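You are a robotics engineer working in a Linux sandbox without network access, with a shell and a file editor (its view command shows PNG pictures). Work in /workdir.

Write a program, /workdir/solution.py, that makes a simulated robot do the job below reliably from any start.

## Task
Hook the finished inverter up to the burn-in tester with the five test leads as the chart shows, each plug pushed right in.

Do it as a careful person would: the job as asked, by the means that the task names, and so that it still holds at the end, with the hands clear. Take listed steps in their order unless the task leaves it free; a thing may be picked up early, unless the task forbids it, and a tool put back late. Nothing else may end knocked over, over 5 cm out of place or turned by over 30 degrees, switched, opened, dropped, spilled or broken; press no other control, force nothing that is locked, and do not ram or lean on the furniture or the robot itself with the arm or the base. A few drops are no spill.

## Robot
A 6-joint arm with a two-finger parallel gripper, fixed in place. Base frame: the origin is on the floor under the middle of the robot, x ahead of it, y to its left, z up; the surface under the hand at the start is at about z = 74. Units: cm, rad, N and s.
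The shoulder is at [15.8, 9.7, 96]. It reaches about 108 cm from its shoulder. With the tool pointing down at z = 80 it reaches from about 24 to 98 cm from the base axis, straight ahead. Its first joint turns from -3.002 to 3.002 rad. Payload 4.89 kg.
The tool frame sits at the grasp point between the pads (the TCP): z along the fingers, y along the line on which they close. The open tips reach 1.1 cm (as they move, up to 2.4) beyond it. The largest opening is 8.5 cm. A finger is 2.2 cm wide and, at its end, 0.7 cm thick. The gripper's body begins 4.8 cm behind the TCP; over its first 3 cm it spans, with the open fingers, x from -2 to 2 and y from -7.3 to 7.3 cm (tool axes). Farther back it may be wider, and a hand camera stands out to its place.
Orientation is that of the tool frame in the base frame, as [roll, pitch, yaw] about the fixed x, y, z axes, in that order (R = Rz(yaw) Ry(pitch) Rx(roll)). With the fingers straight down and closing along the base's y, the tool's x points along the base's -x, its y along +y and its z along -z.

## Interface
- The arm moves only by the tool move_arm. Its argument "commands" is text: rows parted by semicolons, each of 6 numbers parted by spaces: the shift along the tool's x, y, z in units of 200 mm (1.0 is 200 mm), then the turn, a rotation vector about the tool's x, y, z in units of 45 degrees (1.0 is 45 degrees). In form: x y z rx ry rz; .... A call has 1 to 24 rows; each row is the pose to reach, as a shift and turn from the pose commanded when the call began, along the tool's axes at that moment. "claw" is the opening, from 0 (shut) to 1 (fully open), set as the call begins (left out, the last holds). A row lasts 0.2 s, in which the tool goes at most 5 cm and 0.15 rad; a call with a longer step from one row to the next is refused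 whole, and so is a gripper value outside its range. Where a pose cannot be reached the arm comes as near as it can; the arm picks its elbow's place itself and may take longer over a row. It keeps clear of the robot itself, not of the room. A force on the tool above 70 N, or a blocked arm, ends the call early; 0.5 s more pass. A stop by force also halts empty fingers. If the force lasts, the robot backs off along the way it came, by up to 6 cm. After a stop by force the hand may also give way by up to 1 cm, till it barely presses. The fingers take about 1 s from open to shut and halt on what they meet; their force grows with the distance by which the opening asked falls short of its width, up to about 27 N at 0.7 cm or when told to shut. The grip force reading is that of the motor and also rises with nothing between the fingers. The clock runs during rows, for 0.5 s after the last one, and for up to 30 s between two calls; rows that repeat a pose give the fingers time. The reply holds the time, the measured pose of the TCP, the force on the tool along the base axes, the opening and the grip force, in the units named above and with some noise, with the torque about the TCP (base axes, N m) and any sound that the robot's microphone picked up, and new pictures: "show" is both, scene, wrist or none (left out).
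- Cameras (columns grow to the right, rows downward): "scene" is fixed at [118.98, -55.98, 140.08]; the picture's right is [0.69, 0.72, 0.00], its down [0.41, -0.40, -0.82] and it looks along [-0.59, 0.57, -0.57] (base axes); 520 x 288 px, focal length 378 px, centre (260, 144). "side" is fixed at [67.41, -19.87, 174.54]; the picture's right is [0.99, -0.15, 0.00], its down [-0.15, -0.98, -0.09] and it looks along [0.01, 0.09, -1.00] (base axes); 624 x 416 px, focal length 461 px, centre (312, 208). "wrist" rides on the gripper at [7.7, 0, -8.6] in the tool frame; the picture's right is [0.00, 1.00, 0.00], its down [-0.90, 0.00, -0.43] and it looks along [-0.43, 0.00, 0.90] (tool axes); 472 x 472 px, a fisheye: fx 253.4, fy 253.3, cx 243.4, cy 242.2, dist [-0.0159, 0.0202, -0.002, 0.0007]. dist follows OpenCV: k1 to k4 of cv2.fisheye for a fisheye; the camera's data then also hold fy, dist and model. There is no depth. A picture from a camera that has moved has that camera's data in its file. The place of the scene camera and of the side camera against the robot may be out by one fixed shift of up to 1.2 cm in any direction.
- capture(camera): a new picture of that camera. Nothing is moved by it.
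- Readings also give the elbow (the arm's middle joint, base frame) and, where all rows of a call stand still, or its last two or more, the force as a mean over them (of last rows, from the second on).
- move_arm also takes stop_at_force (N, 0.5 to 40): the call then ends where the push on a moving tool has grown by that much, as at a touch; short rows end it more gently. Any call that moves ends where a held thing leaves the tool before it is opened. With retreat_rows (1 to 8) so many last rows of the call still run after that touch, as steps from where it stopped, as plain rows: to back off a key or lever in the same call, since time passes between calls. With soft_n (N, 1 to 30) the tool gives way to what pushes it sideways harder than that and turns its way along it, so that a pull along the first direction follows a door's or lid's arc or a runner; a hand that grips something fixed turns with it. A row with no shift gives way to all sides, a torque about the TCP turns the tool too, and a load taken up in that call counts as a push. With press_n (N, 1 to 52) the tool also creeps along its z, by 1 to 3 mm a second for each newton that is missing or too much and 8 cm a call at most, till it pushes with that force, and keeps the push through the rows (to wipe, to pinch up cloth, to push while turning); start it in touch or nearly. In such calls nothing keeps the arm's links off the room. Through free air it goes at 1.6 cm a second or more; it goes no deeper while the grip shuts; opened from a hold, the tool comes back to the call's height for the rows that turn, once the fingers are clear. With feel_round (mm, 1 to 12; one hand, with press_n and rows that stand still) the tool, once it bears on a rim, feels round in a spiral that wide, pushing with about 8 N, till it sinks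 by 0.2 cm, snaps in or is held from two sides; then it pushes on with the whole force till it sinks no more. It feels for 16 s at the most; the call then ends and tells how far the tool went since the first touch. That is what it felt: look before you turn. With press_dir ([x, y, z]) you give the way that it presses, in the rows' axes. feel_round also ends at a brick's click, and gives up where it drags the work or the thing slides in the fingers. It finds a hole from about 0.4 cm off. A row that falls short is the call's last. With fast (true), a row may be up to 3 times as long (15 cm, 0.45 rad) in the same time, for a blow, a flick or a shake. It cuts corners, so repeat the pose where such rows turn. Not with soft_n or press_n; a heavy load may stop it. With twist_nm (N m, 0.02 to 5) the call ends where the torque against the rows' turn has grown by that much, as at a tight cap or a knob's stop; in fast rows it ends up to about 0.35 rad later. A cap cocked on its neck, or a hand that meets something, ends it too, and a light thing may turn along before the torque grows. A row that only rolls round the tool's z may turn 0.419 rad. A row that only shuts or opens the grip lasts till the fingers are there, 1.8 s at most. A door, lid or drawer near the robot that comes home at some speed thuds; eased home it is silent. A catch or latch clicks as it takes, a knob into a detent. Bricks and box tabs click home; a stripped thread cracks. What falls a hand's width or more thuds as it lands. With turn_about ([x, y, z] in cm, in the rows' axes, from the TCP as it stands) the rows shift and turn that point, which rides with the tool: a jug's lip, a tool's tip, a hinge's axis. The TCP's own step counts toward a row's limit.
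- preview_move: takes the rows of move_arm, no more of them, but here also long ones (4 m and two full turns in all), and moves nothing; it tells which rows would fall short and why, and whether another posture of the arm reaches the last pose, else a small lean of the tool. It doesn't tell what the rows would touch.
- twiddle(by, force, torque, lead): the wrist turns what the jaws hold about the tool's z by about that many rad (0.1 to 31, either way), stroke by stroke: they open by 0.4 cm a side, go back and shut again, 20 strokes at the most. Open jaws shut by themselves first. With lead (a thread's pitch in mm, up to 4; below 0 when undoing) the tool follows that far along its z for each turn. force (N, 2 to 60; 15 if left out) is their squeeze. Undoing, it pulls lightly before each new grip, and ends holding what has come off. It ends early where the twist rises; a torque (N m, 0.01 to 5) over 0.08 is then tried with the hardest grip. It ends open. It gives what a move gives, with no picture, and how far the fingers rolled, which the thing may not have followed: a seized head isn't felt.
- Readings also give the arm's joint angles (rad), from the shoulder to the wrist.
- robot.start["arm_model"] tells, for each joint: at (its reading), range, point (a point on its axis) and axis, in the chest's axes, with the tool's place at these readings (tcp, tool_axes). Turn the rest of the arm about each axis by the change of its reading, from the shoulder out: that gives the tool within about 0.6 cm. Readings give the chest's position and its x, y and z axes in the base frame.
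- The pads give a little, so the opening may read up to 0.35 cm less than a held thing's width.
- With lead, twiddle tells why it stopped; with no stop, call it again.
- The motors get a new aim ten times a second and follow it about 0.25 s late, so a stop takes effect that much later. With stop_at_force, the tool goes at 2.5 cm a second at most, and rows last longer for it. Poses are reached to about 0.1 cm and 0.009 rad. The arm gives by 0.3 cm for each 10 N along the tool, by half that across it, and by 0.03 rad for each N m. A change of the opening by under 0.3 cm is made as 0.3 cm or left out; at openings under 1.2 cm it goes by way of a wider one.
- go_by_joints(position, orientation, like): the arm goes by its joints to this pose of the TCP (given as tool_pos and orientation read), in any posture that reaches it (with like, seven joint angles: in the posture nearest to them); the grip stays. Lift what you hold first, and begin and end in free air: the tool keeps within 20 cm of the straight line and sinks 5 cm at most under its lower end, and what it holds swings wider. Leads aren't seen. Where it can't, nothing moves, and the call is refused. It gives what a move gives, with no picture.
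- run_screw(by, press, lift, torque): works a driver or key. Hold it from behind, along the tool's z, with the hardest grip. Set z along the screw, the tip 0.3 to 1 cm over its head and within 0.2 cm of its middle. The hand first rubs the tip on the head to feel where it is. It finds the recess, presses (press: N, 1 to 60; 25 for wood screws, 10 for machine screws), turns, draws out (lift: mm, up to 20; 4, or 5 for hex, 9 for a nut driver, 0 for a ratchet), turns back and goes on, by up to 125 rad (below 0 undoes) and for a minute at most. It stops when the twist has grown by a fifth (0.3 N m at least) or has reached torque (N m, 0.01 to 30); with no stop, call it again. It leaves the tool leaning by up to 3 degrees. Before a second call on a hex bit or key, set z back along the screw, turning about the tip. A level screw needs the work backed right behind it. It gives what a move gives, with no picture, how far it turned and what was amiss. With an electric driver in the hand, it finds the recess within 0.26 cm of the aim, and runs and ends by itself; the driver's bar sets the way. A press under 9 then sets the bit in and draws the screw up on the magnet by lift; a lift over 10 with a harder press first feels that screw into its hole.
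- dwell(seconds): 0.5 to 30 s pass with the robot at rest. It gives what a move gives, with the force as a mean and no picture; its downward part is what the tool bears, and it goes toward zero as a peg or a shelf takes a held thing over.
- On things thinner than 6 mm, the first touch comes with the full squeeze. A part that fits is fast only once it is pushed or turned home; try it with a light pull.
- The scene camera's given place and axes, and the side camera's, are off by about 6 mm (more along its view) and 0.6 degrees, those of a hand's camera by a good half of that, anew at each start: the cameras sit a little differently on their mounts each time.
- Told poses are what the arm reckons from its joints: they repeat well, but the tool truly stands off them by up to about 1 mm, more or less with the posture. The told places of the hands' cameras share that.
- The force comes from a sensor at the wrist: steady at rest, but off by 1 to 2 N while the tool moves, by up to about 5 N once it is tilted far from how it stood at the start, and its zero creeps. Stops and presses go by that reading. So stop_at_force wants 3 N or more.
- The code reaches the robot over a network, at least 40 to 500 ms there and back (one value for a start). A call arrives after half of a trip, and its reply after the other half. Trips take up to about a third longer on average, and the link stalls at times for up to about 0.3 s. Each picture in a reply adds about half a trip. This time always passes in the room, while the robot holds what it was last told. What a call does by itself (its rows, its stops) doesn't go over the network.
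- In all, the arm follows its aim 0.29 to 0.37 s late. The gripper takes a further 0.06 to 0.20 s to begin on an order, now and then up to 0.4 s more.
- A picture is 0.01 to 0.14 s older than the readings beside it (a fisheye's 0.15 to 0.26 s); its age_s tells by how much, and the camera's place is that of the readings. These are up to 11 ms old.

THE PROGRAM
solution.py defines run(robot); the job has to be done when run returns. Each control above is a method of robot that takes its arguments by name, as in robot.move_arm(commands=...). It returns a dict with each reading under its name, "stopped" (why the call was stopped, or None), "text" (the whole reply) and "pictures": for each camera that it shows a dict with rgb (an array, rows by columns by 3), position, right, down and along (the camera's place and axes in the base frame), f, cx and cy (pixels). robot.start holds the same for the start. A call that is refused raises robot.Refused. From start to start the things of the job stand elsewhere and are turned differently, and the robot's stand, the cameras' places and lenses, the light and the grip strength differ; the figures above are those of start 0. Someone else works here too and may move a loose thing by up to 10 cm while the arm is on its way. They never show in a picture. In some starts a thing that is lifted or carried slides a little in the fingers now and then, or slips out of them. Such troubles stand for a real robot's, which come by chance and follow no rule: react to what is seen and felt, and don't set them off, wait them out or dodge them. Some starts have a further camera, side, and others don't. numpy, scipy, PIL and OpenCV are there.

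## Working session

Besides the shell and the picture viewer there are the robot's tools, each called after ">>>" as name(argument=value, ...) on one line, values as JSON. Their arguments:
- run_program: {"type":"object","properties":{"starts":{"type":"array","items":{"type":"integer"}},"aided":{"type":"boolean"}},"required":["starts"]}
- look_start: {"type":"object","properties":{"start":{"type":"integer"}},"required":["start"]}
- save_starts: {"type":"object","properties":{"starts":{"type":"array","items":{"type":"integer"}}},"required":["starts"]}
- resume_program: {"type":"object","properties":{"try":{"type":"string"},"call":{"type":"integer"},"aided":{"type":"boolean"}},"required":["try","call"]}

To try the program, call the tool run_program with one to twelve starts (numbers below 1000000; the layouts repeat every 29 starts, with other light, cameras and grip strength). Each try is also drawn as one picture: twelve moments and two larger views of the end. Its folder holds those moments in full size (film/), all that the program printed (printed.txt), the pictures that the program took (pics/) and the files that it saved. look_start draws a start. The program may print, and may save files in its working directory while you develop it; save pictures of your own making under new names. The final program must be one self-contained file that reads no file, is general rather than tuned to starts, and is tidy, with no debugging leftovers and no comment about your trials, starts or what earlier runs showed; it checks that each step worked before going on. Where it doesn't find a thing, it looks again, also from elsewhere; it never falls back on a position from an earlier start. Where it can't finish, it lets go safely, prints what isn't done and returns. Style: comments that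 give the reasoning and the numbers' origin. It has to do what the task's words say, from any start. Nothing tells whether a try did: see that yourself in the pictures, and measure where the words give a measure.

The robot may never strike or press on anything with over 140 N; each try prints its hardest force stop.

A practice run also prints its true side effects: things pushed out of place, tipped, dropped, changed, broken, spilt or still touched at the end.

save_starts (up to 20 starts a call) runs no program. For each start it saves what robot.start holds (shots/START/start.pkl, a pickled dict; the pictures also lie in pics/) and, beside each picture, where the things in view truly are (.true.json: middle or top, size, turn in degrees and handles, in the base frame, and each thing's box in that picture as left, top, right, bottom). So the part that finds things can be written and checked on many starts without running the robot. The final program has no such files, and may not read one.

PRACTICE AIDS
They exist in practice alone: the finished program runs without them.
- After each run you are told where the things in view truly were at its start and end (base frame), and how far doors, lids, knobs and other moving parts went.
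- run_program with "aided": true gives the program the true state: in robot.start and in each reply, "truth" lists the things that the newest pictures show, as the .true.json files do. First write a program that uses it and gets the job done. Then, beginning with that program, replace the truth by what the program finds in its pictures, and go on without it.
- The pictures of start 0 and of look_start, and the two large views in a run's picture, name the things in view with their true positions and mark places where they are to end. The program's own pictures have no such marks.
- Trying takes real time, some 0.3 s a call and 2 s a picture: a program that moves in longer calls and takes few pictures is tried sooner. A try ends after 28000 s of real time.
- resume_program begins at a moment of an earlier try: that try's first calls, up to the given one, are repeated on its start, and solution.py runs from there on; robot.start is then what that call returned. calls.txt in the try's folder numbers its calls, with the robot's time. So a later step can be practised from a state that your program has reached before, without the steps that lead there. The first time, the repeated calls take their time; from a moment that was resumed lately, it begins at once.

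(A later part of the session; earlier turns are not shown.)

```bash
cd /workdir && cp dev/main.py dev/main_v12.py && sed -n 1,600p dev/main.py
```

```text
"""Hooks the inverter up to the burn-in tester with the five test leads, as the chart shows.

The wrist camera surveys the bench and calibrates itself on the coloured socket rings. The names on
the chart are matched with the names printed at the sockets. Each plug is then drawn from its rack,
felt into its socket and pressed until it is heard to snap. A plug that slips away is searched for,
picked up and stood upright again. Lengths are in cm, angles in degrees.
"""
import contextlib
import functools
import itertools
import math
import statistics
from collections import namedtuple
from operator import itemgetter

import cv2
import numpy as np
from scipy import ndimage
from scipy.optimize import least_squares
from scipy.spatial.transform import Rotation

# Sizes of the equipment, measured in calibrated pictures.
BENCH_Z = 74.0          # from the task; a first guess only, the survey triangulates the height
BOX_HEIGHT = 5.2        # inverter and tester
RING_R = 1.15           # coloured ring round a socket; the chart's dots are as large
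LABEL_OFFSET = 2.1      # a socket's name is printed this far in front of it
PLUG_R = 0.65
PLUG_BODY = 3.2
PLUG_PIN = 1.8
SLEEVE_AT = 2.3         # the cable's sleeve leaves the plug's side this far under its top
RACKED_TOP = 5.4        # top of a plug in its rack, over the bench
CHART_HEIGHT = 27.0
CHART_AT = (0, 16.5, 8)     # a point of the chart from the middle of the sockets: along their row, back and up

# The hand.
GRIP_AHEAD = 1.0        # the grip point, the middle of the shut pads, lies this far beyond the TCP
FINGERTIP = 1.4         # and the shut tips this far beyond the grip point (2.4 beyond the TCP)
FINGER_HALF = 1.1       # half a finger's width
GRIP_DEPTH = 1.2        # grip point under a plug's top: the tips then stay 0.6 over rack or panel
CLAW = 0.35             # a 3 cm opening takes a plug and still passes between its neighbours
LIGHT_PUSH = 14         # N; enough for a straight pin to sink, too little to wedge a slanting one
MOST_PULL = 10          # N on a stray lead, which may be caught; the boxes stay put under 14 N
MOST_LEAN = 66          # at a socket this still keeps the gripper's body over the plugs that are in
SHOULDER = (6, 0, 96)   # on the first joint's axis, by the arm's model
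ROW_SHIFT, ROW_TURN = 4.5, 0.14     # cm and rad a row, a little under move_arm's limits

HUES = {"red": 0.0, "brown": 22.0, "green": 130.0, "blue": 222.0}
HUE_WINDOWS = {"red": 8.0, "brown": 5.0, "green": 20.0, "blue": 20.0}   # the racks' wood is 11 from brown
COLOURS = [*HUES, "black"]
SURE = 0.18             # a stray plug's score when body and sleeve show by 0.6 and 0.4
MOST_TRIES = 9          # for each plug; laying a stray one aside and taking it again count as two
UP = np.array([0.0, 0.0, 1.0])
LEVEL = np.eye(3)

Ring = namedtuple("Ring", "place colour rim rgb")
Grip = namedtuple("Grip", "axes tip")   # for going in: the tool's axes, and from the grip point to the pin's tip
Way = namedtuple("Way", "drawbacks place axes")     # to take a stray plug; the gravest drawback comes first


class Pose(namedtuple("Pose", "top axis cable score")):
    """Of a plug: its top face, the ways toward its pin and along its cable, and how clearly it showed."""

    @property
    def middle(self):
        return self.top + PLUG_BODY / 2 * self.axis

    @property
    def tip(self):
        return self.top + (PLUG_BODY + PLUG_PIN) * self.axis

    def seen_from(self, place, axes):
        return Pose(*np.array([self.top - place, self.axis, self.cable]) @ axes, self.score)

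    @property
    def lean(self):
        """For a pose in the tool's axes: the hand's lean at which the plug is upright."""
        return math.degrees(math.atan2(self.axis[0], self.axis[2]))


class Setback(Exception):
    """A step did not work; the message says what was seen or felt."""


# ---------------------------------------------------------------- geometry

def unit(vectors):
    return np.asarray(vectors, float) / (np.linalg.norm(vectors, axis=-1, keepdims=True) + 1e-9)


def distance(a, b):
    return float(np.linalg.norm(np.subtract(a, b)))


def heading(vector):
    return math.degrees(math.atan2(vector[1], vector[0]))


def compass(degrees):
    return np.array([math.cos(math.radians(degrees)), math.sin(math.radians(degrees)), 0.0])


def wrap(degrees):
    return (degrees + 180) % 360 - 180


def turn(axis, degrees):
    return Rotation.from_rotvec(math.radians(degrees) * unit(axis)).as_matrix()


def spokes(count):
    return np.array([compass(360 * k / count) for k in range(count)])


def grid(centre, half_u, half_v, step, axes=LEVEL):
    """Points of a plane, laid out like a picture: axes[0] to the right, axes[1] upward."""
    u, v = np.meshgrid(np.arange(-half_u, half_u, step), np.arange(half_v, -half_v, -step))
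    return centre + u[..., None] * axes[0] + v[..., None] * axes[1]


def peaks(score, least, size):
    found = zip(*np.nonzero((score >= least) & (score == ndimage.maximum_filter(score, size))))
    return sorted(found, key=lambda at: -score[at])


def ramp(value, low, high):
    return np.clip((value - low) / (high - low), 0, 1)


def hand_axes(yaw, lean=0.0, toward=None):
    """Tool axes with the fingers down and the camera behind them, looking toward the heading `yaw`.

    The fingers lean by `lean` toward the heading `toward`, by default `yaw`.
    """
    hinge = np.cross(compass(yaw if toward is None else toward), UP)
    return turn(hinge, lean) @ turn(UP, yaw) @ np.diag([-1.0, 1.0, -1.0])


def swing_line(axes):
    """The level line along which a hanging pin moves when its plug turns between the pads."""
    return unit(np.cross(axes[:, 1], UP))


def overreach(place, axes):
    """By how much the arm is too short to come down on that pose from 8 cm up; the sizes are its model's.

    The wrist is 25.2 cm behind the grip point and 13.4 cm beside the arm's plane. In that plane a link of
    10 cm, square to the tool, joins it to the long links. Of their 81.7 cm, 0.7 are kept in hand.
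    """
    wrist = place + 8 * UP - 25.2 * axes[:, 2] - SHOULDER
    outward = compass(heading(wrist) - math.degrees(math.asin(min(13.4 / np.hypot(*wrist[:2]), 1))))
    link = 10 * unit([-axes[2, 2], axes[:, 2] @ outward])
    return max(distance([wrist @ outward, wrist[2]], link) - 81.0, 0)


def within_reach(place, axes):
    """Those tool axes, leaning away from the robot as far as the reach demands: 2.3 degrees for each cm."""
    return turn(np.cross(place, UP), 2.3 * overreach(place, axes)) @ axes


def wrist_roll(place, yaw):
    """Roughly the angle of the arm's last joint, which stops at 175; the arm's plane is 15 off the hand."""
    return wrap(yaw - heading(place) + 15)


def roll_between(place, first_axes, second_axes):
    return wrist_roll(place, heading(-second_axes[:, 0])) - wrist_roll(place, heading(-first_axes[:, 0]))


def allowed_yaw(place, yaw):
    return yaw - wrist_roll(place, yaw) + np.clip(wrist_roll(place, yaw), -165, 165)


def crowding(points, place, axes):
    """How many of the points lie in the hand at that pose, opened to CLAW; the tips' last 0.3 cm may touch.

    The outline is that of body, linkage, knuckles and fingers; a bar across the body holds the camera.
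    """
    x, y, z = ((points - place) @ axes).T
    stations = (-8.8, -5.8, -3.3, -2.7, 0.2, FINGERTIP - 0.3)
    gripper = ((np.abs(x) < np.interp(z, stations, (3.8, 2.0, 1.2, 1.2, 1.2, 1.2), right=0))
               & (np.abs(y) < np.interp(z, stations, (6.6, 6.0, 4.9, 3.0, 2.75, 2.3))))
    between_fingers = (np.abs(y) < 0.9) & (z > -3.3)
    bar = (-6.7 < x) & (x < 9.3) & (np.abs(y) < 2.3) & (z < -9.3)
    return int(np.sum(gripper & ~between_fingers | bar))


# ---------------------------------------------------------------- pictures

class View:
    """A picture with its camera.

    `mount` corrects the told pose by a shift and a turn in camera axes; `cast` is how the camera shows grey.
    """

    def __init__(self, picture, mount, cast=1.0):
        self.rgb = (picture["rgb"] / cast).astype(np.float32)
        self.told_place = np.array(picture["position"], float)
        self.told_axes = Rotation.from_matrix([picture["right"], picture["down"], picture["along"]]).as_matrix()
        self.focal = np.array([picture["f"], picture.get("fy", picture["f"])])
        self.centre = np.array([picture["cx"], picture["cy"]])
        self.dist = picture.get("dist")
        self.mount = mount

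    def without_gripper(self):
        """Blanks the wrist picture's dark corners and the wedge that the fingers fill (in rad off axis)."""
        rows, cols = np.indices(self.rgb.shape[:2])
        right, down = (cols - self.centre[0]) / self.focal[0], (rows - self.centre[1]) / self.focal[1]
        fingers = down > 0.055 + 0.5 * np.maximum(np.abs(right) - 0.22, 0)
        self.rgb[fingers | (np.hypot(right, down) > 1.1)] = np.nan
        return self

    def pose(self, mount=None):
        mount = self.mount if mount is None else mount
        return (self.told_place + mount[:3] @ self.told_axes,
                Rotation.from_rotvec(mount[3:]).as_matrix() @ self.told_axes)

    def project(self, points, mount=None):
        place, axes = self.pose(mount)
        local = (points - place) @ axes.T
        off_axis = np.maximum(np.hypot(local[..., 0], local[..., 1]), 1e-9)
        if self.dist is None:
            radius = off_axis / np.maximum(local[..., 2], 1e-3)
        else:
            angle = np.minimum(np.arctan2(off_axis, local[..., 2]), 1.6)
            radius = angle * np.polyval([*self.dist[::-1], 1.0], angle ** 2)
        return local[..., :2] * (radius / off_axis)[..., None] * self.focal + self.centre

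    def sample(self, points, image=None):
        """The colours (or `image`'s values) at a two-dimensional array of points; NaN out of sight."""
        pixels = self.project(points).astype(np.float32)
        return cv2.remap(self.rgb if image is None else image, pixels[..., 0], pixels[..., 1], cv2.INTER_LINEAR,
                         borderValue=(np.nan,) * 3)

    def shows(self, place, radius):
        return bool(np.isfinite(self.sample(place + radius * spokes(8)[None])).all())


def hsv(rgb):
    """Hue in degrees, saturation from 0 to 1 and value from 0 to 255."""
    flat = np.nan_to_num(rgb).astype(np.float32).reshape(1, -1, 3)
    return np.moveaxis(cv2.cvtColor(flat, cv2.COLOR_RGB2HSV).reshape(np.shape(rgb)), -1, 0)


def name_colour(rgb):
    hue, saturation, _ = hsv(rgb)
    return "black" if saturation < 0.3 else min(HUES, key=lambda name: abs(wrap(hue - HUES[name])))


# ---------------------------------------------------------------- sockets

def fit_rim(view, centre, axes):
    """Fits a circle to the dark-to-light edge round `centre`; gives its middle and the share of rim on it."""
    ways = spokes(48)
    radii = RING_R + np.arange(-0.5, 0.51, 0.025)
    terms = np.c_[ways[:, :2], np.ones(len(ways))]      # shift in the plane, change of radius
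    for _ in range(2):
        profiles = view.sample(centre + (ways @ axes)[:, None] * radii[:, None]).sum(-1)
        edge = np.nan_to_num(ndimage.gaussian_filter1d(profiles, 2.0, axis=1, order=1))[:, 4:-4]
        weight = np.clip(edge.max(1) / max(np.percentile(edge.max(1), 70), 1e-6), 0, 1)
        found = radii[4:-4][edge.argmax(1)] - RING_R
        fit = np.zeros(3)
        for tolerance in (0.3, 0.2, 0.12, 0.08, 0.05, 0.05):    # a cable across the rim drops out by steps
            trusted = terms.T * weight / (1 + ((found - terms @ fit) / tolerance) ** 2) ** 2
            fit = np.linalg.solve(trusted @ terms + np.diag([0.1, 0.1, 2.0]), trusted @ found)
        centre = centre + fit[:2] @ axes[:2]
    return centre, float(np.mean((np.abs(found - terms @ fit) < 0.09) & (weight > 0.3)))


def find_rings(view, centre, half, least, axes=LEVEL):
    """Coloured discs on a light ground in a plane, with at least the share `least` of their rim in sight."""
    step = 0.15
    points = grid(centre, half, half, step, axes)
    grey = view.sample(points).min(-1)
    light = np.log(grey + 8) + 0.25 * ramp(grey, 235, 250)      # what shows as white is lighter still

    def light_at(offset):
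        warp = np.float32([[1, 0, -offset[0] / step], [0, 1, offset[1] / step]])
        return cv2.warpAffine(light, warp, light.shape[::-1], borderValue=np.nan)

    # Each spoke casts one vote at most, so that a few strong edges cannot pass for a disc.
    votes = [np.clip((light_at(way * (RING_R + 0.3)) - light_at(way * (RING_R - 0.3))) / 0.3, -1, 1)
             for way in spokes(16)]
    rings = []
    for at in peaks(cv2.GaussianBlur(np.nan_to_num(votes).mean(0), (0, 0), 1.0), least, 15):
        place, rim = fit_rim(view, points[at], axes)
        band = view.sample(place + 0.75 * (spokes(24) @ axes)[None])[0]
        if rim >= least and np.isfinite(band).any():
            rgb = np.nanmedian(band, 0)
            rings.append(Ring(place, name_colour(rgb), rim, rgb))
    return rings


def colour_cast(view, places):
    """The tint of the inverter's top, a neutral grey: the ground round the five darkest of the sockets' places."""
    grounds = np.nanmedian(view.sample(places[:, None] + 1.5 * spokes(16)), 1)
    grey = np.median(sorted(grounds, key=sum)[:len(COLOURS)], 0)
    return grey / grey.mean()


def follow_rings(views, centre):
    """For each ring that at least three views agree on, its sightings by the view's index.

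    The chart's dots lie in another plane, so they land somewhere else in each view and drop out.
    """
    tracks = []
    for index, view in enumerate(views):
        for ring in find_rings(view, centre, 36, 0.85):
            near = [track for track in tracks if index not in track
                    and any(distance(ring.place, other.place) < 1.5 for other in track.values())]
            if near:
                near[0][index] = ring
            else:
                tracks.append({index: ring})
    return [track for track in tracks if len(track) >= 3]


def adjust(views, tracks):
    """Fits the rings' places and the camera's mount to all sightings; also gives the misfit in pixels."""
    seen = [[k for k, track in enumerate(tracks) if index in track] for index in range(len(views))]
    pixels = [view.project(np.reshape([tracks[k][index].place for k in seen[index]], (-1, 3)))
              for index, view in enumerate(views)]
    first = np.array([next(iter(track.values())).place for track in tracks])

    def places(guess):
        return np.c_[guess[7:].reshape(-1, 2), np.full(len(tracks), guess[6])]

    def misses(guess):
        return np.concatenate([(view.project(places(guess)[ks], guess[:6]) - at).ravel()
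                               for view, ks, at in zip(views, seen, pixels)])

    # Rims are good to 0.2 px; by the task's figures the mount is some 0.35 cm and 0.007 rad off.
    best = least_squares(lambda guess: np.r_[misses(guess) / 0.2, guess[:3] / 0.35, guess[3:6] / 0.007],
                         np.r_[views[0].mount, first[0, 2], first[:, :2].ravel()], loss="soft_l1", x_scale="jac").x
    return places(best), best[:6], np.percentile(np.abs(misses(best)), 90)


def calibrate(views, centre):
    """Finds the sockets and corrects the views' mount, whose told value is too rough for a 0.4 cm hole.

    The hand is turned differently in each view, so the rings agree only for the true mount.
    """
    for _ in range(2):      # the second round sees the rings through the corrected camera
        tracks = follow_rings(views, centre)
        if len(tracks) < 2 * len(COLOURS):
            raise Setback(f"only {len(tracks)} sockets were seen")
        places, mount, misfit = adjust(views, tracks)
        centre = places.mean(0)
        for view in views:
            view.mount = mount
    # The first and last view show everything, so a box that was moved meanwhile is missing from one.
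    if misfit > 1.0 or any(sum(index not in track for track in tracks) > 2 for index in (0, len(views) - 1)):
        raise Setback("the pictures of the sockets do not agree")
    colours = [np.median([ring.rgb for ring in track.values()], 0) for track in tracks]
    return [Ring(place, name_colour(rgb), 1.0, rgb) for place, rgb in zip(places, colours)]


class Box:
    """The inverter or the tester as a rigid pattern of rings, which someone may shift."""

    def __init__(self, name, rings):
        self.name = name
        self.places = np.array([ring.place for ring in rings])
        self.colours = [ring.colour for ring in rings]

    def laid_on(self, pairs):
        """The pattern, shifted and turned onto pairs of (its socket's index, ring seen)."""
        weights = np.array([ring.rim for _, ring in pairs]) ** 4
        old, new = self.places[[k for k, _ in pairs]], np.array([ring.place for _, ring in pairs])
        old_middle, new_middle = weights @ old / weights.sum(), weights @ new / weights.sum()
        a, b = old - old_middle, new - new_middle
        angle = heading([weights @ np.sum(a * b, 1), weights @ np.cross(a, b)[:, 2]]) if len(pairs) > 1 else 0.0
        return (self.places - old_middle) @ turn(UP, angle).T + new_middle

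    def follow(self, view):
        """Updates the box's place from a picture; gives the indices of the sockets that were seen."""
        rings = find_rings(view, self.places.mean(0), 24, 0.5)
        pairs = [(k, ring) for k, colour in enumerate(self.colours) for ring in rings if ring.colour == colour]

        def agreeing(places):
            return [(k, ring) for k, ring in pairs if distance(places[k], ring.place) < 0.5]

        best = agreeing(self.places)
        for (j, a), (k, b) in itertools.combinations(pairs, 2):
            if j != k and abs(distance(a.place, b.place) - distance(*self.places[[j, k]])) < 0.4:
                others = agreeing(self.laid_on([(j, a), (k, b)]))
                if len(others) > max(len(best), 2):     # any two rings fit somewhere; a move takes three
                    best = others
        if best:
            self.places = self.laid_on(best)
        return [k for k, _ in best]


# ---------------------------------------------------------------- chart

def lettering(view, centre, half_u, half_v, axes):
    """The line of print in a patch, cut to its outline and scaled to one size for comparing.

    Blur makes a minus sign faint, so there is one version for each of two ink thresholds.
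    """
    grey = view.sample(grid(centre, half_u, half_v, half_v / 30, axes)).mean(-1)
    if not np.isfinite(grey).all():
        return []
    ink = 1 - grey / (ndimage.grey_closing(grey, 30) + 1)       # closing over half the height leaves bare paper
    versions = []
    for share in (0.3, 0.45):
        blots, _ = ndimage.label(ink > max(share * np.percentile(ink, 99), 0.05))
        cut = np.r_[0, blots[0], blots[-1], blots[:, 0], blots[:, -1]]      # bits of rings or of other lines
        rows, cols = np.nonzero(~np.isin(blots, cut))
        if len(rows) > 40:
            line = ink[rows.min():rows.max() + 1, cols.min():cols.max() + 1]
            line = cv2.GaussianBlur(cv2.resize(line, (64, 20), interpolation=cv2.INTER_AREA), (0, 0), 1.5)
            versions.append(unit((line - line.mean()).ravel()))
    return versions


def read_chart(view, centre, axes):
    """For each lead's colour, the print at the left (inverter) and right (tester) end of its bar."""
    entries = {}
    for a, b in itertools.permutations(find_rings(view, centre, 22, 0.6, axes), 2):
        span = (b.place - a.place) @ axes[0]
        if a.colour != b.colour or span < 6:
            continue
        paper = view.sample(a.place + 1.5 * (spokes(8) @ axes)[None]).min(-1).max()
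        if not (view.sample(np.linspace(a.place, b.place, 20)[None]).min(-1) < 0.7 * paper).all():
            continue
        along = unit(b.place - a.place)
        frame = np.array([along, np.cross(axes[2], along), axes[2]])
        # The names begin just past the dots and are up to two thirds as long as the bar.
        entries[a.colour] = [lettering(view, dot.place + way * 0.48 * span * along, 0.38 * span, 0.12 * span, frame)
                             for dot, way in ((a, -1), (b, 1))]
    return entries


def named_socket(name, labels):
    """The key of the label that reads like `name`, or None if none clearly does.

    "24 V" correlates with itself by over 0.9 and with "12 V" by up to 0.8, so the bar is high
    where a colour has more sockets than its lead needs.
    """
    scores = {key: max((a @ b for a in name for b in label), default=0.0) for key, label in labels.items()}
    second, best = ([0.0, 0.0] + sorted(scores.values()))[-2:]
    return max(scores, key=scores.get) if best > max(0.86 if len(labels) > 2 else 0.6, second + 0.08) else None


# ---------------------------------------------------------------- plugs

def likeness(rgb, colour, hues):
    """A measure that is about 1 higher on a lead of that colour than beside it; NaN out of sight.

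    With the colour cast taken out, shade and gloss leave the hue alone, so it is compared with `hues`,
    taken from the socket rings. Black has no hue; it is just darker than all that is round it.
    """
    hue, saturation, value = hsv(rgb)
    if colour == "black":
        like = -2.0 * np.log(value + 8)
    else:
        like = np.exp(-0.5 * (wrap(hue - hues[colour]) / HUE_WINDOWS[colour]) ** 2) * ramp(saturation, 0.2, 0.4)
    return np.where(np.isfinite(rgb[..., 0]), like, np.nan).astype(np.float32)


def agreed(scores):
    """The mean over the views that show a place; if just one of several does, it counts half."""
    return np.nansum(scores, 0) / np.maximum(np.isfinite(scores).sum(0), min(len(scores), 2))


def upright_score(view, tops, like, strict):
    """How clearly a plug stands under each of a grid of tops, up to 1, by a picture of its likeness.

    It has to stand out on both flanks and beyond its top; if `strict`, all round the far side
    of the top, which no strip of shadow does but its own cable may spoil in a single view.
    """
    side = unit(np.cross(tops - view.pose()[0], UP))
    beyond = np.cross(UP, side)

    def contrast(depth, way):
        inside, outside = (view.sample(tops - depth * UP + reach * way, like) for reach in (0.3, 1.0))
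        return np.tanh(1.5 * (inside - outside))

    flanks = [np.mean([contrast(depth, way) for depth in (0.2, 1.0, 1.8)], 0) for way in (side, -side)]
    rim = [contrast(0.0, way) for way in (beyond, 0.71 * (beyond + side), 0.71 * (beyond - side))]
    return np.min(flanks + (rim if strict else [np.max(rim, 0)]), 0)


def spot_plugs(views, tops, colour, hues, least):
    """Those of a grid of tops under which the views agree on an upright plug, the clearest first."""
    scores = [upright_score(view, tops, likeness(view.rgb, colour, hues), len(views) > 1) for view in views]
    return [tops[at] for at in peaks(ndimage.gaussian_filter(agreed(scores), 0.7), least, 9)]


def outline_strength(view, tops):
    """How well an upright plug's outline lies on the picture's edges, for each of a list of tops."""
    side = unit(np.cross(tops.mean(0) - view.pose()[0], UP))
    outline = [(0.0, way) for way in spokes(20)] + list(itertools.product(np.arange(0.3, 2.5, 0.3), (side, -side)))
    inside, outside = (view.sample(tops[:, None] + [way * (PLUG_R + gap) - depth * UP for depth, way in outline])
                       for gap in (-0.09, 0.09))
    # The root keeps a few strong edges from outweighing many faint ones.
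    return np.sqrt(np.linalg.norm(inside - outside, axis=-1)).mean(1)


def fit_plug(views, top):
    """Refines the top of an upright plug to about 0.2 cm, coarse to fine."""
    views = [view for view in views if view.shows(top, 1.6)]
    for reach in (0.9, 0.15) if views else ():
        tops = grid(top, reach, reach, reach / 9).reshape(-1, 3)
        top = tops[np.nansum([outline_strength(view, tops) for view in views], 0).argmax()]
    return top


class Sighting:
    """Several views of one lead, for finding a plug that may lie anyhow."""

    def __init__(self, views, colour, hues):
        self.pictures = [(view, likeness(view.rgb, colour, hues)) for view in views]

    def stands_in(self, socket):
        """Whether all views show the lead's colour where a plug's top would be; a bare ring fools only one."""
        top, panel = socket + (PLUG_BODY - 0.2) * UP + 0.3 * spokes(8), socket + 2.2 * spokes(16)
        contrasts = [np.median(view.sample(top[None], like)) - np.median(view.sample(panel[None], like))
                     for view, like in self.pictures if view.shows(top[0], 0.7) and view.shows(socket, 2.3)]
        return min(contrasts, default=0) > 0.4

    def thick_spots(self, points):
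        """Those of a block of points where the lead is thicker than its cable but not as wide as a ring."""
        patches = []
        for view, like in self.pictures:
            scale = view.focal[0] / (view.pose()[0][2] - points[..., 2].mean())     # pixels a cm
            discs = [cv2.getStructuringElement(cv2.MORPH_ELLIPSE, (2 * round(r * scale) + 1,) * 2) for r in (0.35, 1.0)]
            narrow, wide = (cv2.morphologyEx(np.nan_to_num(like, nan=np.nanmin(like)), cv2.MORPH_OPEN, disc)
                            for disc in discs)
            patch = np.where(np.isfinite(like), np.tanh(1.5 * (narrow - wide)), np.nan)
            patches.append([view.sample(layer, patch) for layer in points])
        return [points[at] for at in peaks(ndimage.gaussian_filter(agreed(patches), 1.0), 0.2, 7)]

    def body_score(self, middles, axes, blur):
        """How well each body's outline parts the lead's colour from the rest and lies on an edge."""
        scores = []
        for view, like in self.pictures:
            sight = unit(middles - view.pose()[0])
            side = unit(np.cross(sight, axes))
            ahead, bulge = np.cross(side, sight), np.cross(side, axes)
            bulge *= np.sign(np.sum(bulge * ahead, -1, keepdims=True))      # where an end's rim sticks out
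            outline = [(at * axes + way * PLUG_R * side, way * side)
                       for way in (1, -1) for at in (-1.3, -0.45, 0.45, 1.3)]
            outline += [(way * (PLUG_BODY / 2 * axes + PLUG_R * (u * bulge + v * side)), way * (u * ahead + v * side))
                        for way in (1, -1) for u, v, _ in map(compass, (-60, -20, 20, 60))]
            offsets, outward = np.moveaxis(np.array(outline), 1, 0)
            # The hue bleeds over an outline, so it is compared farther out than the plain colours.
            inner, outer = (view.sample(middles + offsets + gap * outward, like) for gap in (-blur - 0.1, blur + 0.2))
            near, far = (view.sample(middles + offsets + gap * outward) for gap in (-blur, blur))
            contrast = np.tanh(1.5 * (inner - outer))
            edge = np.sqrt(np.linalg.norm(near - far, axis=-1) / 100).clip(0, 1) * (contrast > -0.1)
            parts = ((contrast + edge) / 2).reshape(4, 4, -1).mean(1)       # two flanks, two ends
            scores.append(0.7 * parts.mean(0) + 0.3 * parts[:2].min(0))     # any edge makes one flank
        return agreed(scores)

    def with_cable(self, top, axis, body_score):
        """The pose of the plug with that top and axis, turned so that its sleeve shows best."""
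        across = unit(np.cross(axis, [0.1, 0.2, 1.0]))      # with any vector that the axis is unlikely to be
        ways = spokes(48)[:, :2] @ [across, np.cross(axis, across)]
        sleeves = top + SLEEVE_AT * axis + np.linspace(0.95, 2.0, 4)[:, None, None] * ways
        scores = []
        for view, like in self.pictures:
            beside = 0.55 * unit(np.cross(top - view.pose()[0], ways))
            on, left, right = (view.sample(sleeves + way * beside, like) for way in (0, 1, -1))
            scores.append(np.tanh(1.5 * (on - np.maximum(left, right))).mean(0))
        score = ndimage.gaussian_filter1d(agreed(scores), 1.0, mode="wrap")
        # A crossing of cables has no body and a shadow no sleeve, but a sleeve may lie on a ring.
        return Pose(top, axis, ways[score.argmax()], body_score ** 2 * (0.2 + 0.8 * score.max()))

    def fit(self, near):
        """The best pose near a place, by trying ever smaller changes of the dozen best so far."""
        random = np.random.default_rng(0)
        middles, axes = near[None], UP[None]
        for spread, swing, blur in ((0.7, 9.0, 0.25), (0.4, 0.4, 0.2), (0.3, 0.25, 0.15),
                                    (0.2, 0.15, 0.12), (0.1, 0.1, 0.08), (0.05, 0.05, 0.08)):
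            parents = random.integers(len(middles), size=1500)
            middles = np.r_[middles, middles[parents] + random.normal(0, spread, (len(parents), 3))]
            axes = np.r_[axes, unit(axes[parents] + random.normal(0, swing, (len(parents), 3)))]
            scores = self.body_score(middles, axes, blur)
            best = np.argsort(-scores)[:12]
            middles, axes = middles[best], axes[best]
        # The sleeve is near the pin, which tells the two ends apart.
        return max((self.with_cable(middles[0] - PLUG_BODY / 2 * axis, axis, max(scores.max(), 0))
                    for axis in (axes[0], -axes[0])), key=lambda pose: pose.score)


class Plug:
    """One end of a lead: where it stands in its rack and which socket the chart gives it."""

    def __init__(self, colour, rack, other_rack, box, index):
        self.colour, self.box, self.index = colour, box, index
        self.name = f"{colour} lead's plug for the {box.name}"
        self.rack = Pose(rack, -UP, unit(other_rack - rack), 1.0)       # the lead runs straight from rack to rack
        self.tries = 0
        self.misses = 0     # grips and presses in a row that came to nothing
        self.home = False

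    @property
    def socket(self):
        return self.box.places[self.index]
```

```bash
cd /workdir && sed -n 600,960p dev/main.py
```

```text
        return self.box.places[self.index]


# ---------------------------------------------------------------- arm

class Arm:
    """Moves the grip point to poses in the base frame and keeps the latest readings."""

    def __init__(self, robot):
        self.robot = robot
        self.aim = None
        self.held = None        # the pose of the plug that was last gripped, in the tool's axes
        self.snapped = False    # whether a plug was heard to snap home since this was last cleared
        self.note(robot.start)
        self.camera = self.axes.T @ (np.array(robot.start["pictures"]["wrist"]["position"]) - self.place)

    def note(self, reply):
        self.reply = reply
        self.axes = Rotation.from_euler("xyz", reply["orientation"]).as_matrix()
        self.place = np.array(reply["tool_pos"]) + GRIP_AHEAD * self.axes[:, 2]
        self.gap = reply["finger_gap"]
        self.stopped = reply["stopped"]
        self.snapped |= "snap" in str(reply.get("heard"))
        # Rows count from the commanded pose. It is tracked here, but after a stop, a press or a
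        # pose out of reach the robot goes on from where it stands.
        if (self.aim is None or self.stopped or distance(self.aim[0], self.place) > 0.2
                or Rotation.from_matrix(self.aim[1].T @ self.axes).magnitude() > 0.015):
            self.aim = self.place, self.axes

    def move(self, place=None, axes=None, rest=0, least_rows=1, **options):
        """Goes in a straight line, then stands for `rest` rows; the options are those of move_arm."""
        start, frame = self.aim
        place = start if place is None else np.asarray(place, float)
        axes = frame if axes is None else axes
        shift = frame.T @ (place - start - GRIP_AHEAD * (axes[:, 2] - frame[:, 2]))
        twist = Rotation.from_matrix(frame.T @ axes).as_rotvec()
        count = max(least_rows, math.ceil(max(np.linalg.norm(shift) / ROW_SHIFT, np.linalg.norm(twist) / ROW_TURN)))
        if count + rest > 24:
            self.move((start + place) / 2, frame @ Rotation.from_rotvec(twist / 2).as_matrix())
            if not self.stopped:
                self.move(place, axes, rest, **options)
            return
        last = np.r_[shift / 20, twist / (np.pi / 4)]
        rows = [last * min(row / count, 1) for row in range(1, count + rest + 1)]
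        self.aim = place, axes
        self.note(self.robot.move_arm(commands=";".join(" ".join(f"{value:.5f}" for value in row) for row in rows),
                                      **options))

    def travel(self, place=None, axes=None, **options):
        """A move through free air, which nothing should stop."""
        if axes is not None:
            middle = (self.aim[0] + place) / 2
            rolled = roll_between(middle, self.aim[1], axes)
            if abs(rolled) > 150:       # the short way round might lead past the last joint's stop
                halfway = hand_axes(heading(-axes[:, 0]) - rolled / 2)
                self.travel(middle, within_reach(middle, halfway), **options)
        self.move(place, axes, **options)
        if axes is not None and "out of reach" in self.reply["text"]:       # nearer the base there is room to turn
            inward = -8 * compass(heading(place))
            self.move(self.place + inward)
            self.move(place + inward, axes)
            self.move(place, axes, **options)
        if self.stopped:
            raise Setback(f"the arm was stopped on its way: {self.stopped}")

    def rise_to(self, z, **options):
        self.travel([*self.aim[0][:2], max(z, self.aim[0][2])], **options)

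    def press_down(self, newtons, rows, shift=0.0, **options):
        down = [float(part) for part in self.aim[1].T @ -UP]
        self.move(self.aim[0] + shift, rest=rows, press_n=newtons, press_dir=down, **options)

    def press_home(self, forces):
        """Presses with rising forces until a snap is heard; one big step would end in a blow as the plug gives.

        The arm bends under load and would shove the plug sideways, which jams the pin, so the hand yields.
        """
        for newtons in forces:
            if not self.snapped:
                self.press_down(newtons, 9, soft_n=1)
        if self.snapped:        # the snap comes up to 0.2 cm before the plug bottoms
            self.press_down(LIGHT_PUSH, 9)

    def touch(self, place):
        """Goes toward a place until something is felt over the sensor's 2 N of error; gives the height reached."""
        self.move(place, stop_at_force=4)
        return self.place[2]

    def feel(self, place):
        """A slow touch, for a pin. The arm stops 0.3 s late, which at full speed swings a slanting plug further."""
        self.move(place, least_rows=24, stop_at_force=4)
        return self.place[2]

    def tap(self, place):
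        """Hops over to a place, high enough to lift a pin out of a hole's mouth, and gives where it touches down."""
        self.travel(place + 1.0 * UP)
        self.feel(place - 0.9 * UP)
        return self.place

    def lower_to(self, place):
        """Lowers the open hand; it ends 0.1 cm short of any touch, as shutting moves the tips on."""
        self.touch(place - 0.1 * UP)
        self.travel(self.place + 0.1 * UP)

    def shut_on(self, pose):
        self.move(claw=0)
        self.held = pose.seen_from(self.place, self.axes)

    def holds_something(self):
        return 0.15 < self.gap < 2.5 and self.reply["gripper_force"] > 5

    def holds_plug(self):
        return abs(self.gap - 2 * PLUG_R) < 0.35    # the give of the pads


# ---------------------------------------------------------------- the job

class HookUp:
    def __init__(self, robot):
        self.robot = robot
        self.arm = Arm(robot)
        self.mount = np.zeros(6)
        self.cast = np.ones(3)
        self.centre = np.array([65.0, 0.0, BENCH_Z + BOX_HEIGHT])   # middle of the arm's reach, till sockets are seen
        self.along = self.back = None       # along the row of sockets, away from the robot; toward the chart
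        self.hues = {}
        self.boxes = []
        self.leads = {}                     # colour: (plug for the inverter, plug for the tester)

    @property
    def panel_z(self):
        return self.centre[2]

    @property
    def frame(self):
        return np.array([self.along, self.back, UP])

    @property
    def chart_axes(self):
        """Right, up and outward on the chart, which leans back by some 30 degrees behind the boxes."""
        right = np.cross(self.back, UP)
        return np.array([right, self.back, UP]) @ turn(right, 60).T

    @property
    def over_chart(self):
        return self.panel_z - BOX_HEIGHT + CHART_HEIGHT + 5

    def look(self, place=None, axes=None, **options):
        """A wrist view from that pose; the extra row lets the arm settle, as the picture lags."""
        self.arm.travel(place, axes, rest=1, show="wrist", **options)
        return View(self.arm.reply["pictures"]["wrist"], self.mount, self.cast).without_gripper()

    def look_at(self, target, yaw, span, lean=None, toward=None):
        """A view from `span` away with the target well clear of the fingers.

        Unless told otherwise the hand leans away from the robot for far targets and toward it
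        for near ones, which keeps all of them in reach.
        """
        if lean is None:
            lean, toward = np.clip(np.hypot(*target[:2]) - 65, -15, 25), heading(target)
        axes = hand_axes(yaw, lean, toward)
        return self.look(target - span * axes[:, 2] - axes @ self.arm.camera, axes)

    def bench_heading(self, degrees):
        """A heading counted from the row of sockets: 90 is toward the chart."""
        return heading(compass(degrees)[:2] @ [self.along, self.back])

    # ------------------------------------------------------------ survey

    def find_sockets(self):
        """Finds the middle of the sockets, the way their row runs and which side is the front."""
        aims = []
        for camera in ("scene", "side"):
            if camera in self.robot.start["pictures"]:
                picture = self.robot.capture(camera=camera)["pictures"][camera]
                rings = find_rings(View(picture, np.zeros(6)), self.centre, 50, 0.7)
                if len(rings) >= 5:
                    aims.append(np.mean([ring.place for ring in rings], 0))
                    break
        aims += [np.r_[65 * compass(way)[:2], self.panel_z] for way in (0, 30, -30)]
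        self.arm.rise_to(self.over_chart, claw=CLAW)
        for aim in aims:
            for _ in range(2):      # a glimpse of some sockets tells where to look next
                view = self.look_at(aim, -90, 38, lean=0)
                places = np.array([ring.place for ring in find_rings(view, aim, 45, 0.85)])
                if len(places) >= 2 * len(COLOURS):
                    self.cast *= colour_cast(view, places)
                    return self.take_bearings(view, places)
                if len(places) < 3:
                    break
                aim = places.mean(0)
        raise Setback("the sockets were not found")

    def take_bearings(self, view, places):
        def in_line(pair):
            return np.sum(np.abs(np.cross(places - pair[0], unit(pair[1] - pair[0]))[:, 2]) < 0.6), distance(*pair)

        def print_on(side):
            return np.nanmedian([view.sample(grid(place + LABEL_OFFSET * side, 0.6, 0.6, 0.1)).mean(-1).std()
                                 for place in places])

        a, b = max(itertools.combinations(places, 2), key=in_line)
        self.centre = places.mean(0)
        self.along = unit(b - a) * math.copysign(1, (b - a) @ self.centre)
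        self.back = min((way * np.cross(UP, self.along) for way in (1, -1)), key=print_on)

    def survey(self, shift):
        """Looks the bench over and works out which plug goes where; `shift` varies the viewpoints."""
        self.find_sockets()
        origin = self.centre + shift @ self.frame

        def view_of(u, v, yaw, span):
            return self.look_at(origin + [u, v, 0] @ self.frame, self.bench_heading(yaw), span)

        chart = origin + CHART_AT @ self.frame      # reading it forgives 7 cm of error
        text_axes = np.array([np.cross(self.back, UP), self.back, UP])
        views = [self.look_at(origin, self.bench_heading(-90), 38, lean=0)]
        chart_view = self.look_at(chart, self.bench_heading(-90), 28, lean=35, toward=heading(self.back))
        # Each box's print and each rack from close by and from two sides, then all from behind.
        views += [view_of(11, -3, -90, 22), view_of(-16, -6, -75, 23), view_of(-17, -9, 0, 24),
                  view_of(14, -10, 0, 25), view_of(16, -9, 60, 26)]
        self.arm.rise_to(self.over_chart)
        views.append(self.look_at(origin - 4 * self.back, self.bench_heading(90), 38, lean=0))

        rings = calibrate(views, self.centre)
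        self.mount = chart_view.mount = views[0].mount
        self.centre = np.mean([ring.place for ring in rings], 0)
        self.hues = {colour: hsv(np.median([ring.rgb for ring in rings if ring.colour == colour] or [UP], 0))[0]
                     for colour in HUES}
        entries = read_chart(chart_view, chart, self.chart_axes)
        wiring = {}
        for colour, names in entries.items():
            labels = {k: [line for view in views
                          for line in lettering(view, ring.place - LABEL_OFFSET * self.back, 2.1, 0.85, text_axes)]
                      for k, ring in enumerate(rings) if ring.colour == colour}
            ends = [named_socket(name, labels) for name in names]
            if None not in ends and ends[0] != ends[1]:
                wiring[colour] = ends
        if not wiring:
            raise Setback("the chart could not be read")
        self.pair_up(rings, wiring, self.find_racked_plugs(views))

    def find_racked_plugs(self, views):
        """For each colour the tops of its two plugs, one on either side in front of the boxes."""
        racked, taken = {}, []
        for colour in COLOURS:      # black comes last, as the shaded side of any plug is dark too
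            ends = []
            for side in (-1, 1):
                middle = self.centre + [18 * side, -17, RACKED_TOP - BOX_HEIGHT] @ self.frame
                tops = grid(middle, 16, 12, 0.25, self.frame)
                spots = spot_plugs(views, tops, colour, self.hues, 0.5 if colour == "black" else 0.2)
                free = [top for top in spots if all(distance(top, other) > 1.5 for other in taken)]
                ends += [fit_plug(views, top) for top in free[:1]]
            taken += ends
            if len(ends) == 2:
                racked[colour] = ends
        return racked

    def pair_up(self, rings, wiring, racked):
        """Sorts the sockets into the two boxes and gives each plug the socket on its own side."""
        def box_of(ring):
            return min((distance(ring.place, rings[ends[side]].place), side)
                       for ends in wiring.values() for side in (0, 1))[1]

        members = [[k for k, ring in enumerate(rings) if box_of(ring) == side] for side in (0, 1)]
        colours = wiring.keys() & racked.keys()
        if len(colours) < len(self.leads):
            raise Setback("it showed less than the one before")
        self.boxes = [Box(name, [rings[k] for k in ks]) for name, ks in zip(("inverter", "tester"), members)]
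        self.leads = {}
        for colour in colours:
            tops = sorted(racked[colour], key=lambda top: distance(top, self.boxes[0].places.mean(0)))
            self.leads[colour] = [Plug(colour, tops[side], tops[1 - side], self.boxes[side],
                                       members[side].index(wiring[colour][side])) for side in (0, 1)]

    # ------------------------------------------------------------ an upright plug

    @property
    def clear_z(self):
        """Height at which a pin passes over the plugs that are in."""
        return self.panel_z + PLUG_BODY + 1.3

    @property
    def carry_z(self):
        return self.clear_z + PLUG_PIN + PLUG_BODY - GRIP_DEPTH

    def partner(self, plug):
        return next(end for end in self.leads[plug.colour] if end is not plug)

    def front_row(self, box):
        row = box.places[box.places @ self.back < np.min(box.places @ self.back) + 2]
        return row[np.argsort(row @ self.along)]

    def cable_heading(self, plug):
        """The way the cable should leave the socket: to the front, where it covers no other socket.

        It slants toward the lead's other end, and by more where it must pass a socket in front.
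        """
        slant = 55 if (plug.socket - self.front_row(plug.box)[0]) @ self.back > 4 else 22
        return self.bench_heading(-90 + math.copysign(slant, (self.partner(plug).socket - plug.socket) @ self.along))

    def grip_axes(self, pose):
        """Tool axes with a finger on either side of an upright plug's cable."""
        yaw = heading(pose.cable * math.copysign(1, pose.cable @ self.along))
        # Pointing straight down the arm reaches 98 cm at most, so farther out the hand leans outward.
        return hand_axes(np.clip(yaw, *heading(self.along) + np.array([-45, 45])),
                         20 if np.hypot(*pose.top[:2]) > 80 else 0)

    def sight_in_rack(self, plug):
        """The plug's pose after a last look from close by."""
        axes, top = self.grip_axes(plug.rack), plug.rack.top
        self.arm.rise_to(self.carry_z)
        view = self.look([*(top - 2 * axes[:, 0])[:2], self.carry_z], axes, claw=CLAW)
        if not spot_plugs([view], grid(top, 1.5, 1.5, 0.25), plug.colour, self.hues, 0.25):
            raise Setback("it is not in its rack")
        seen = fit_plug([view], top)
        # If it has not moved, two sightings are better than one.
        return plug.rack._replace(top=(seen + top) / 2 if distance(seen, top) < 0.5 else seen)

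    def draw_out(self, plug, pose):
        """Grips an upright plug and lifts it out of its hole."""
        axes, top = self.grip_axes(pose), pose.top
        self.arm.travel([*top[:2], max(top[2] + 3, self.panel_z + 3)], axes, claw=CLAW)
        self.arm.lower_to(top - GRIP_DEPTH * UP)
        if self.arm.place[2] > top[2] + 0.2:    # a finger on the cable's sleeve still leaves enough to grip
            raise Setback("the fingers met something on their way down to it")
        self.arm.shut_on(pose._replace(axis=-UP, score=1.0))     # its hole holds it upright
        if not self.arm.holds_plug():
            raise Setback(f"the fingers shut to {self.arm.gap} cm, not on the plug")
        # Once the pin is out it rises toward the other end, which keeps the lead slack, and away
        # from the bench's edge, as far as 9 cm short of the sockets.
        self.arm.travel(self.arm.aim[0] + (PLUG_PIN + 0.6) * UP)
        ahead = top + 5 * plug.rack.cable + max((self.centre - top) @ self.back - 9, 0) * self.back
        self.arm.travel([*ahead[:2], self.carry_z])

    def upright_grip(self, plug):
        """How to hold the gripped plug upright, with its cable as near to its heading as the arm allows.

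        The hand faces away from the robot. If it has to lean back, it comes from the front or from
        the far side, since any other way would bring the arm's wrist down onto the boxes.
        """
        held, obstacles = self.arm.held, self.obstacles()
        tip = held.tip * [1, 0, 1]      # the pads centre the plug

        def cost(axes):     # in degrees that the cable is off
            place = plug.socket - 1.4 * UP - axes @ tip
            return (abs(wrap(heading(axes @ held.cable) - self.cable_heading(plug)))
                    + 50 * overreach(place, axes) + 10 * crowding(obstacles, place, axes))

        yaws = range(-70, 71, 5) if held.lean > -10 else range(-115, 1, 5)
        axes = min((hand_axes(self.bench_heading(yaw), held.lean) for yaw in yaws), key=cost)
        return Grip(axes, axes @ tip)

    def hover(self, plug, grip):
        """Brings the pin over its socket, wherever the box stands by now."""
        guard = {"stop_at_force": MOST_PULL} if plug.tries > 1 else {}
        for _ in range(4):
            expected = plug.socket
            view = self.look(np.r_[expected[:2], self.clear_z] - grip.tip, grip.axes, **guard)
            if not self.arm.holds_plug():
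                raise Setback("it slipped out of the fingers")
```

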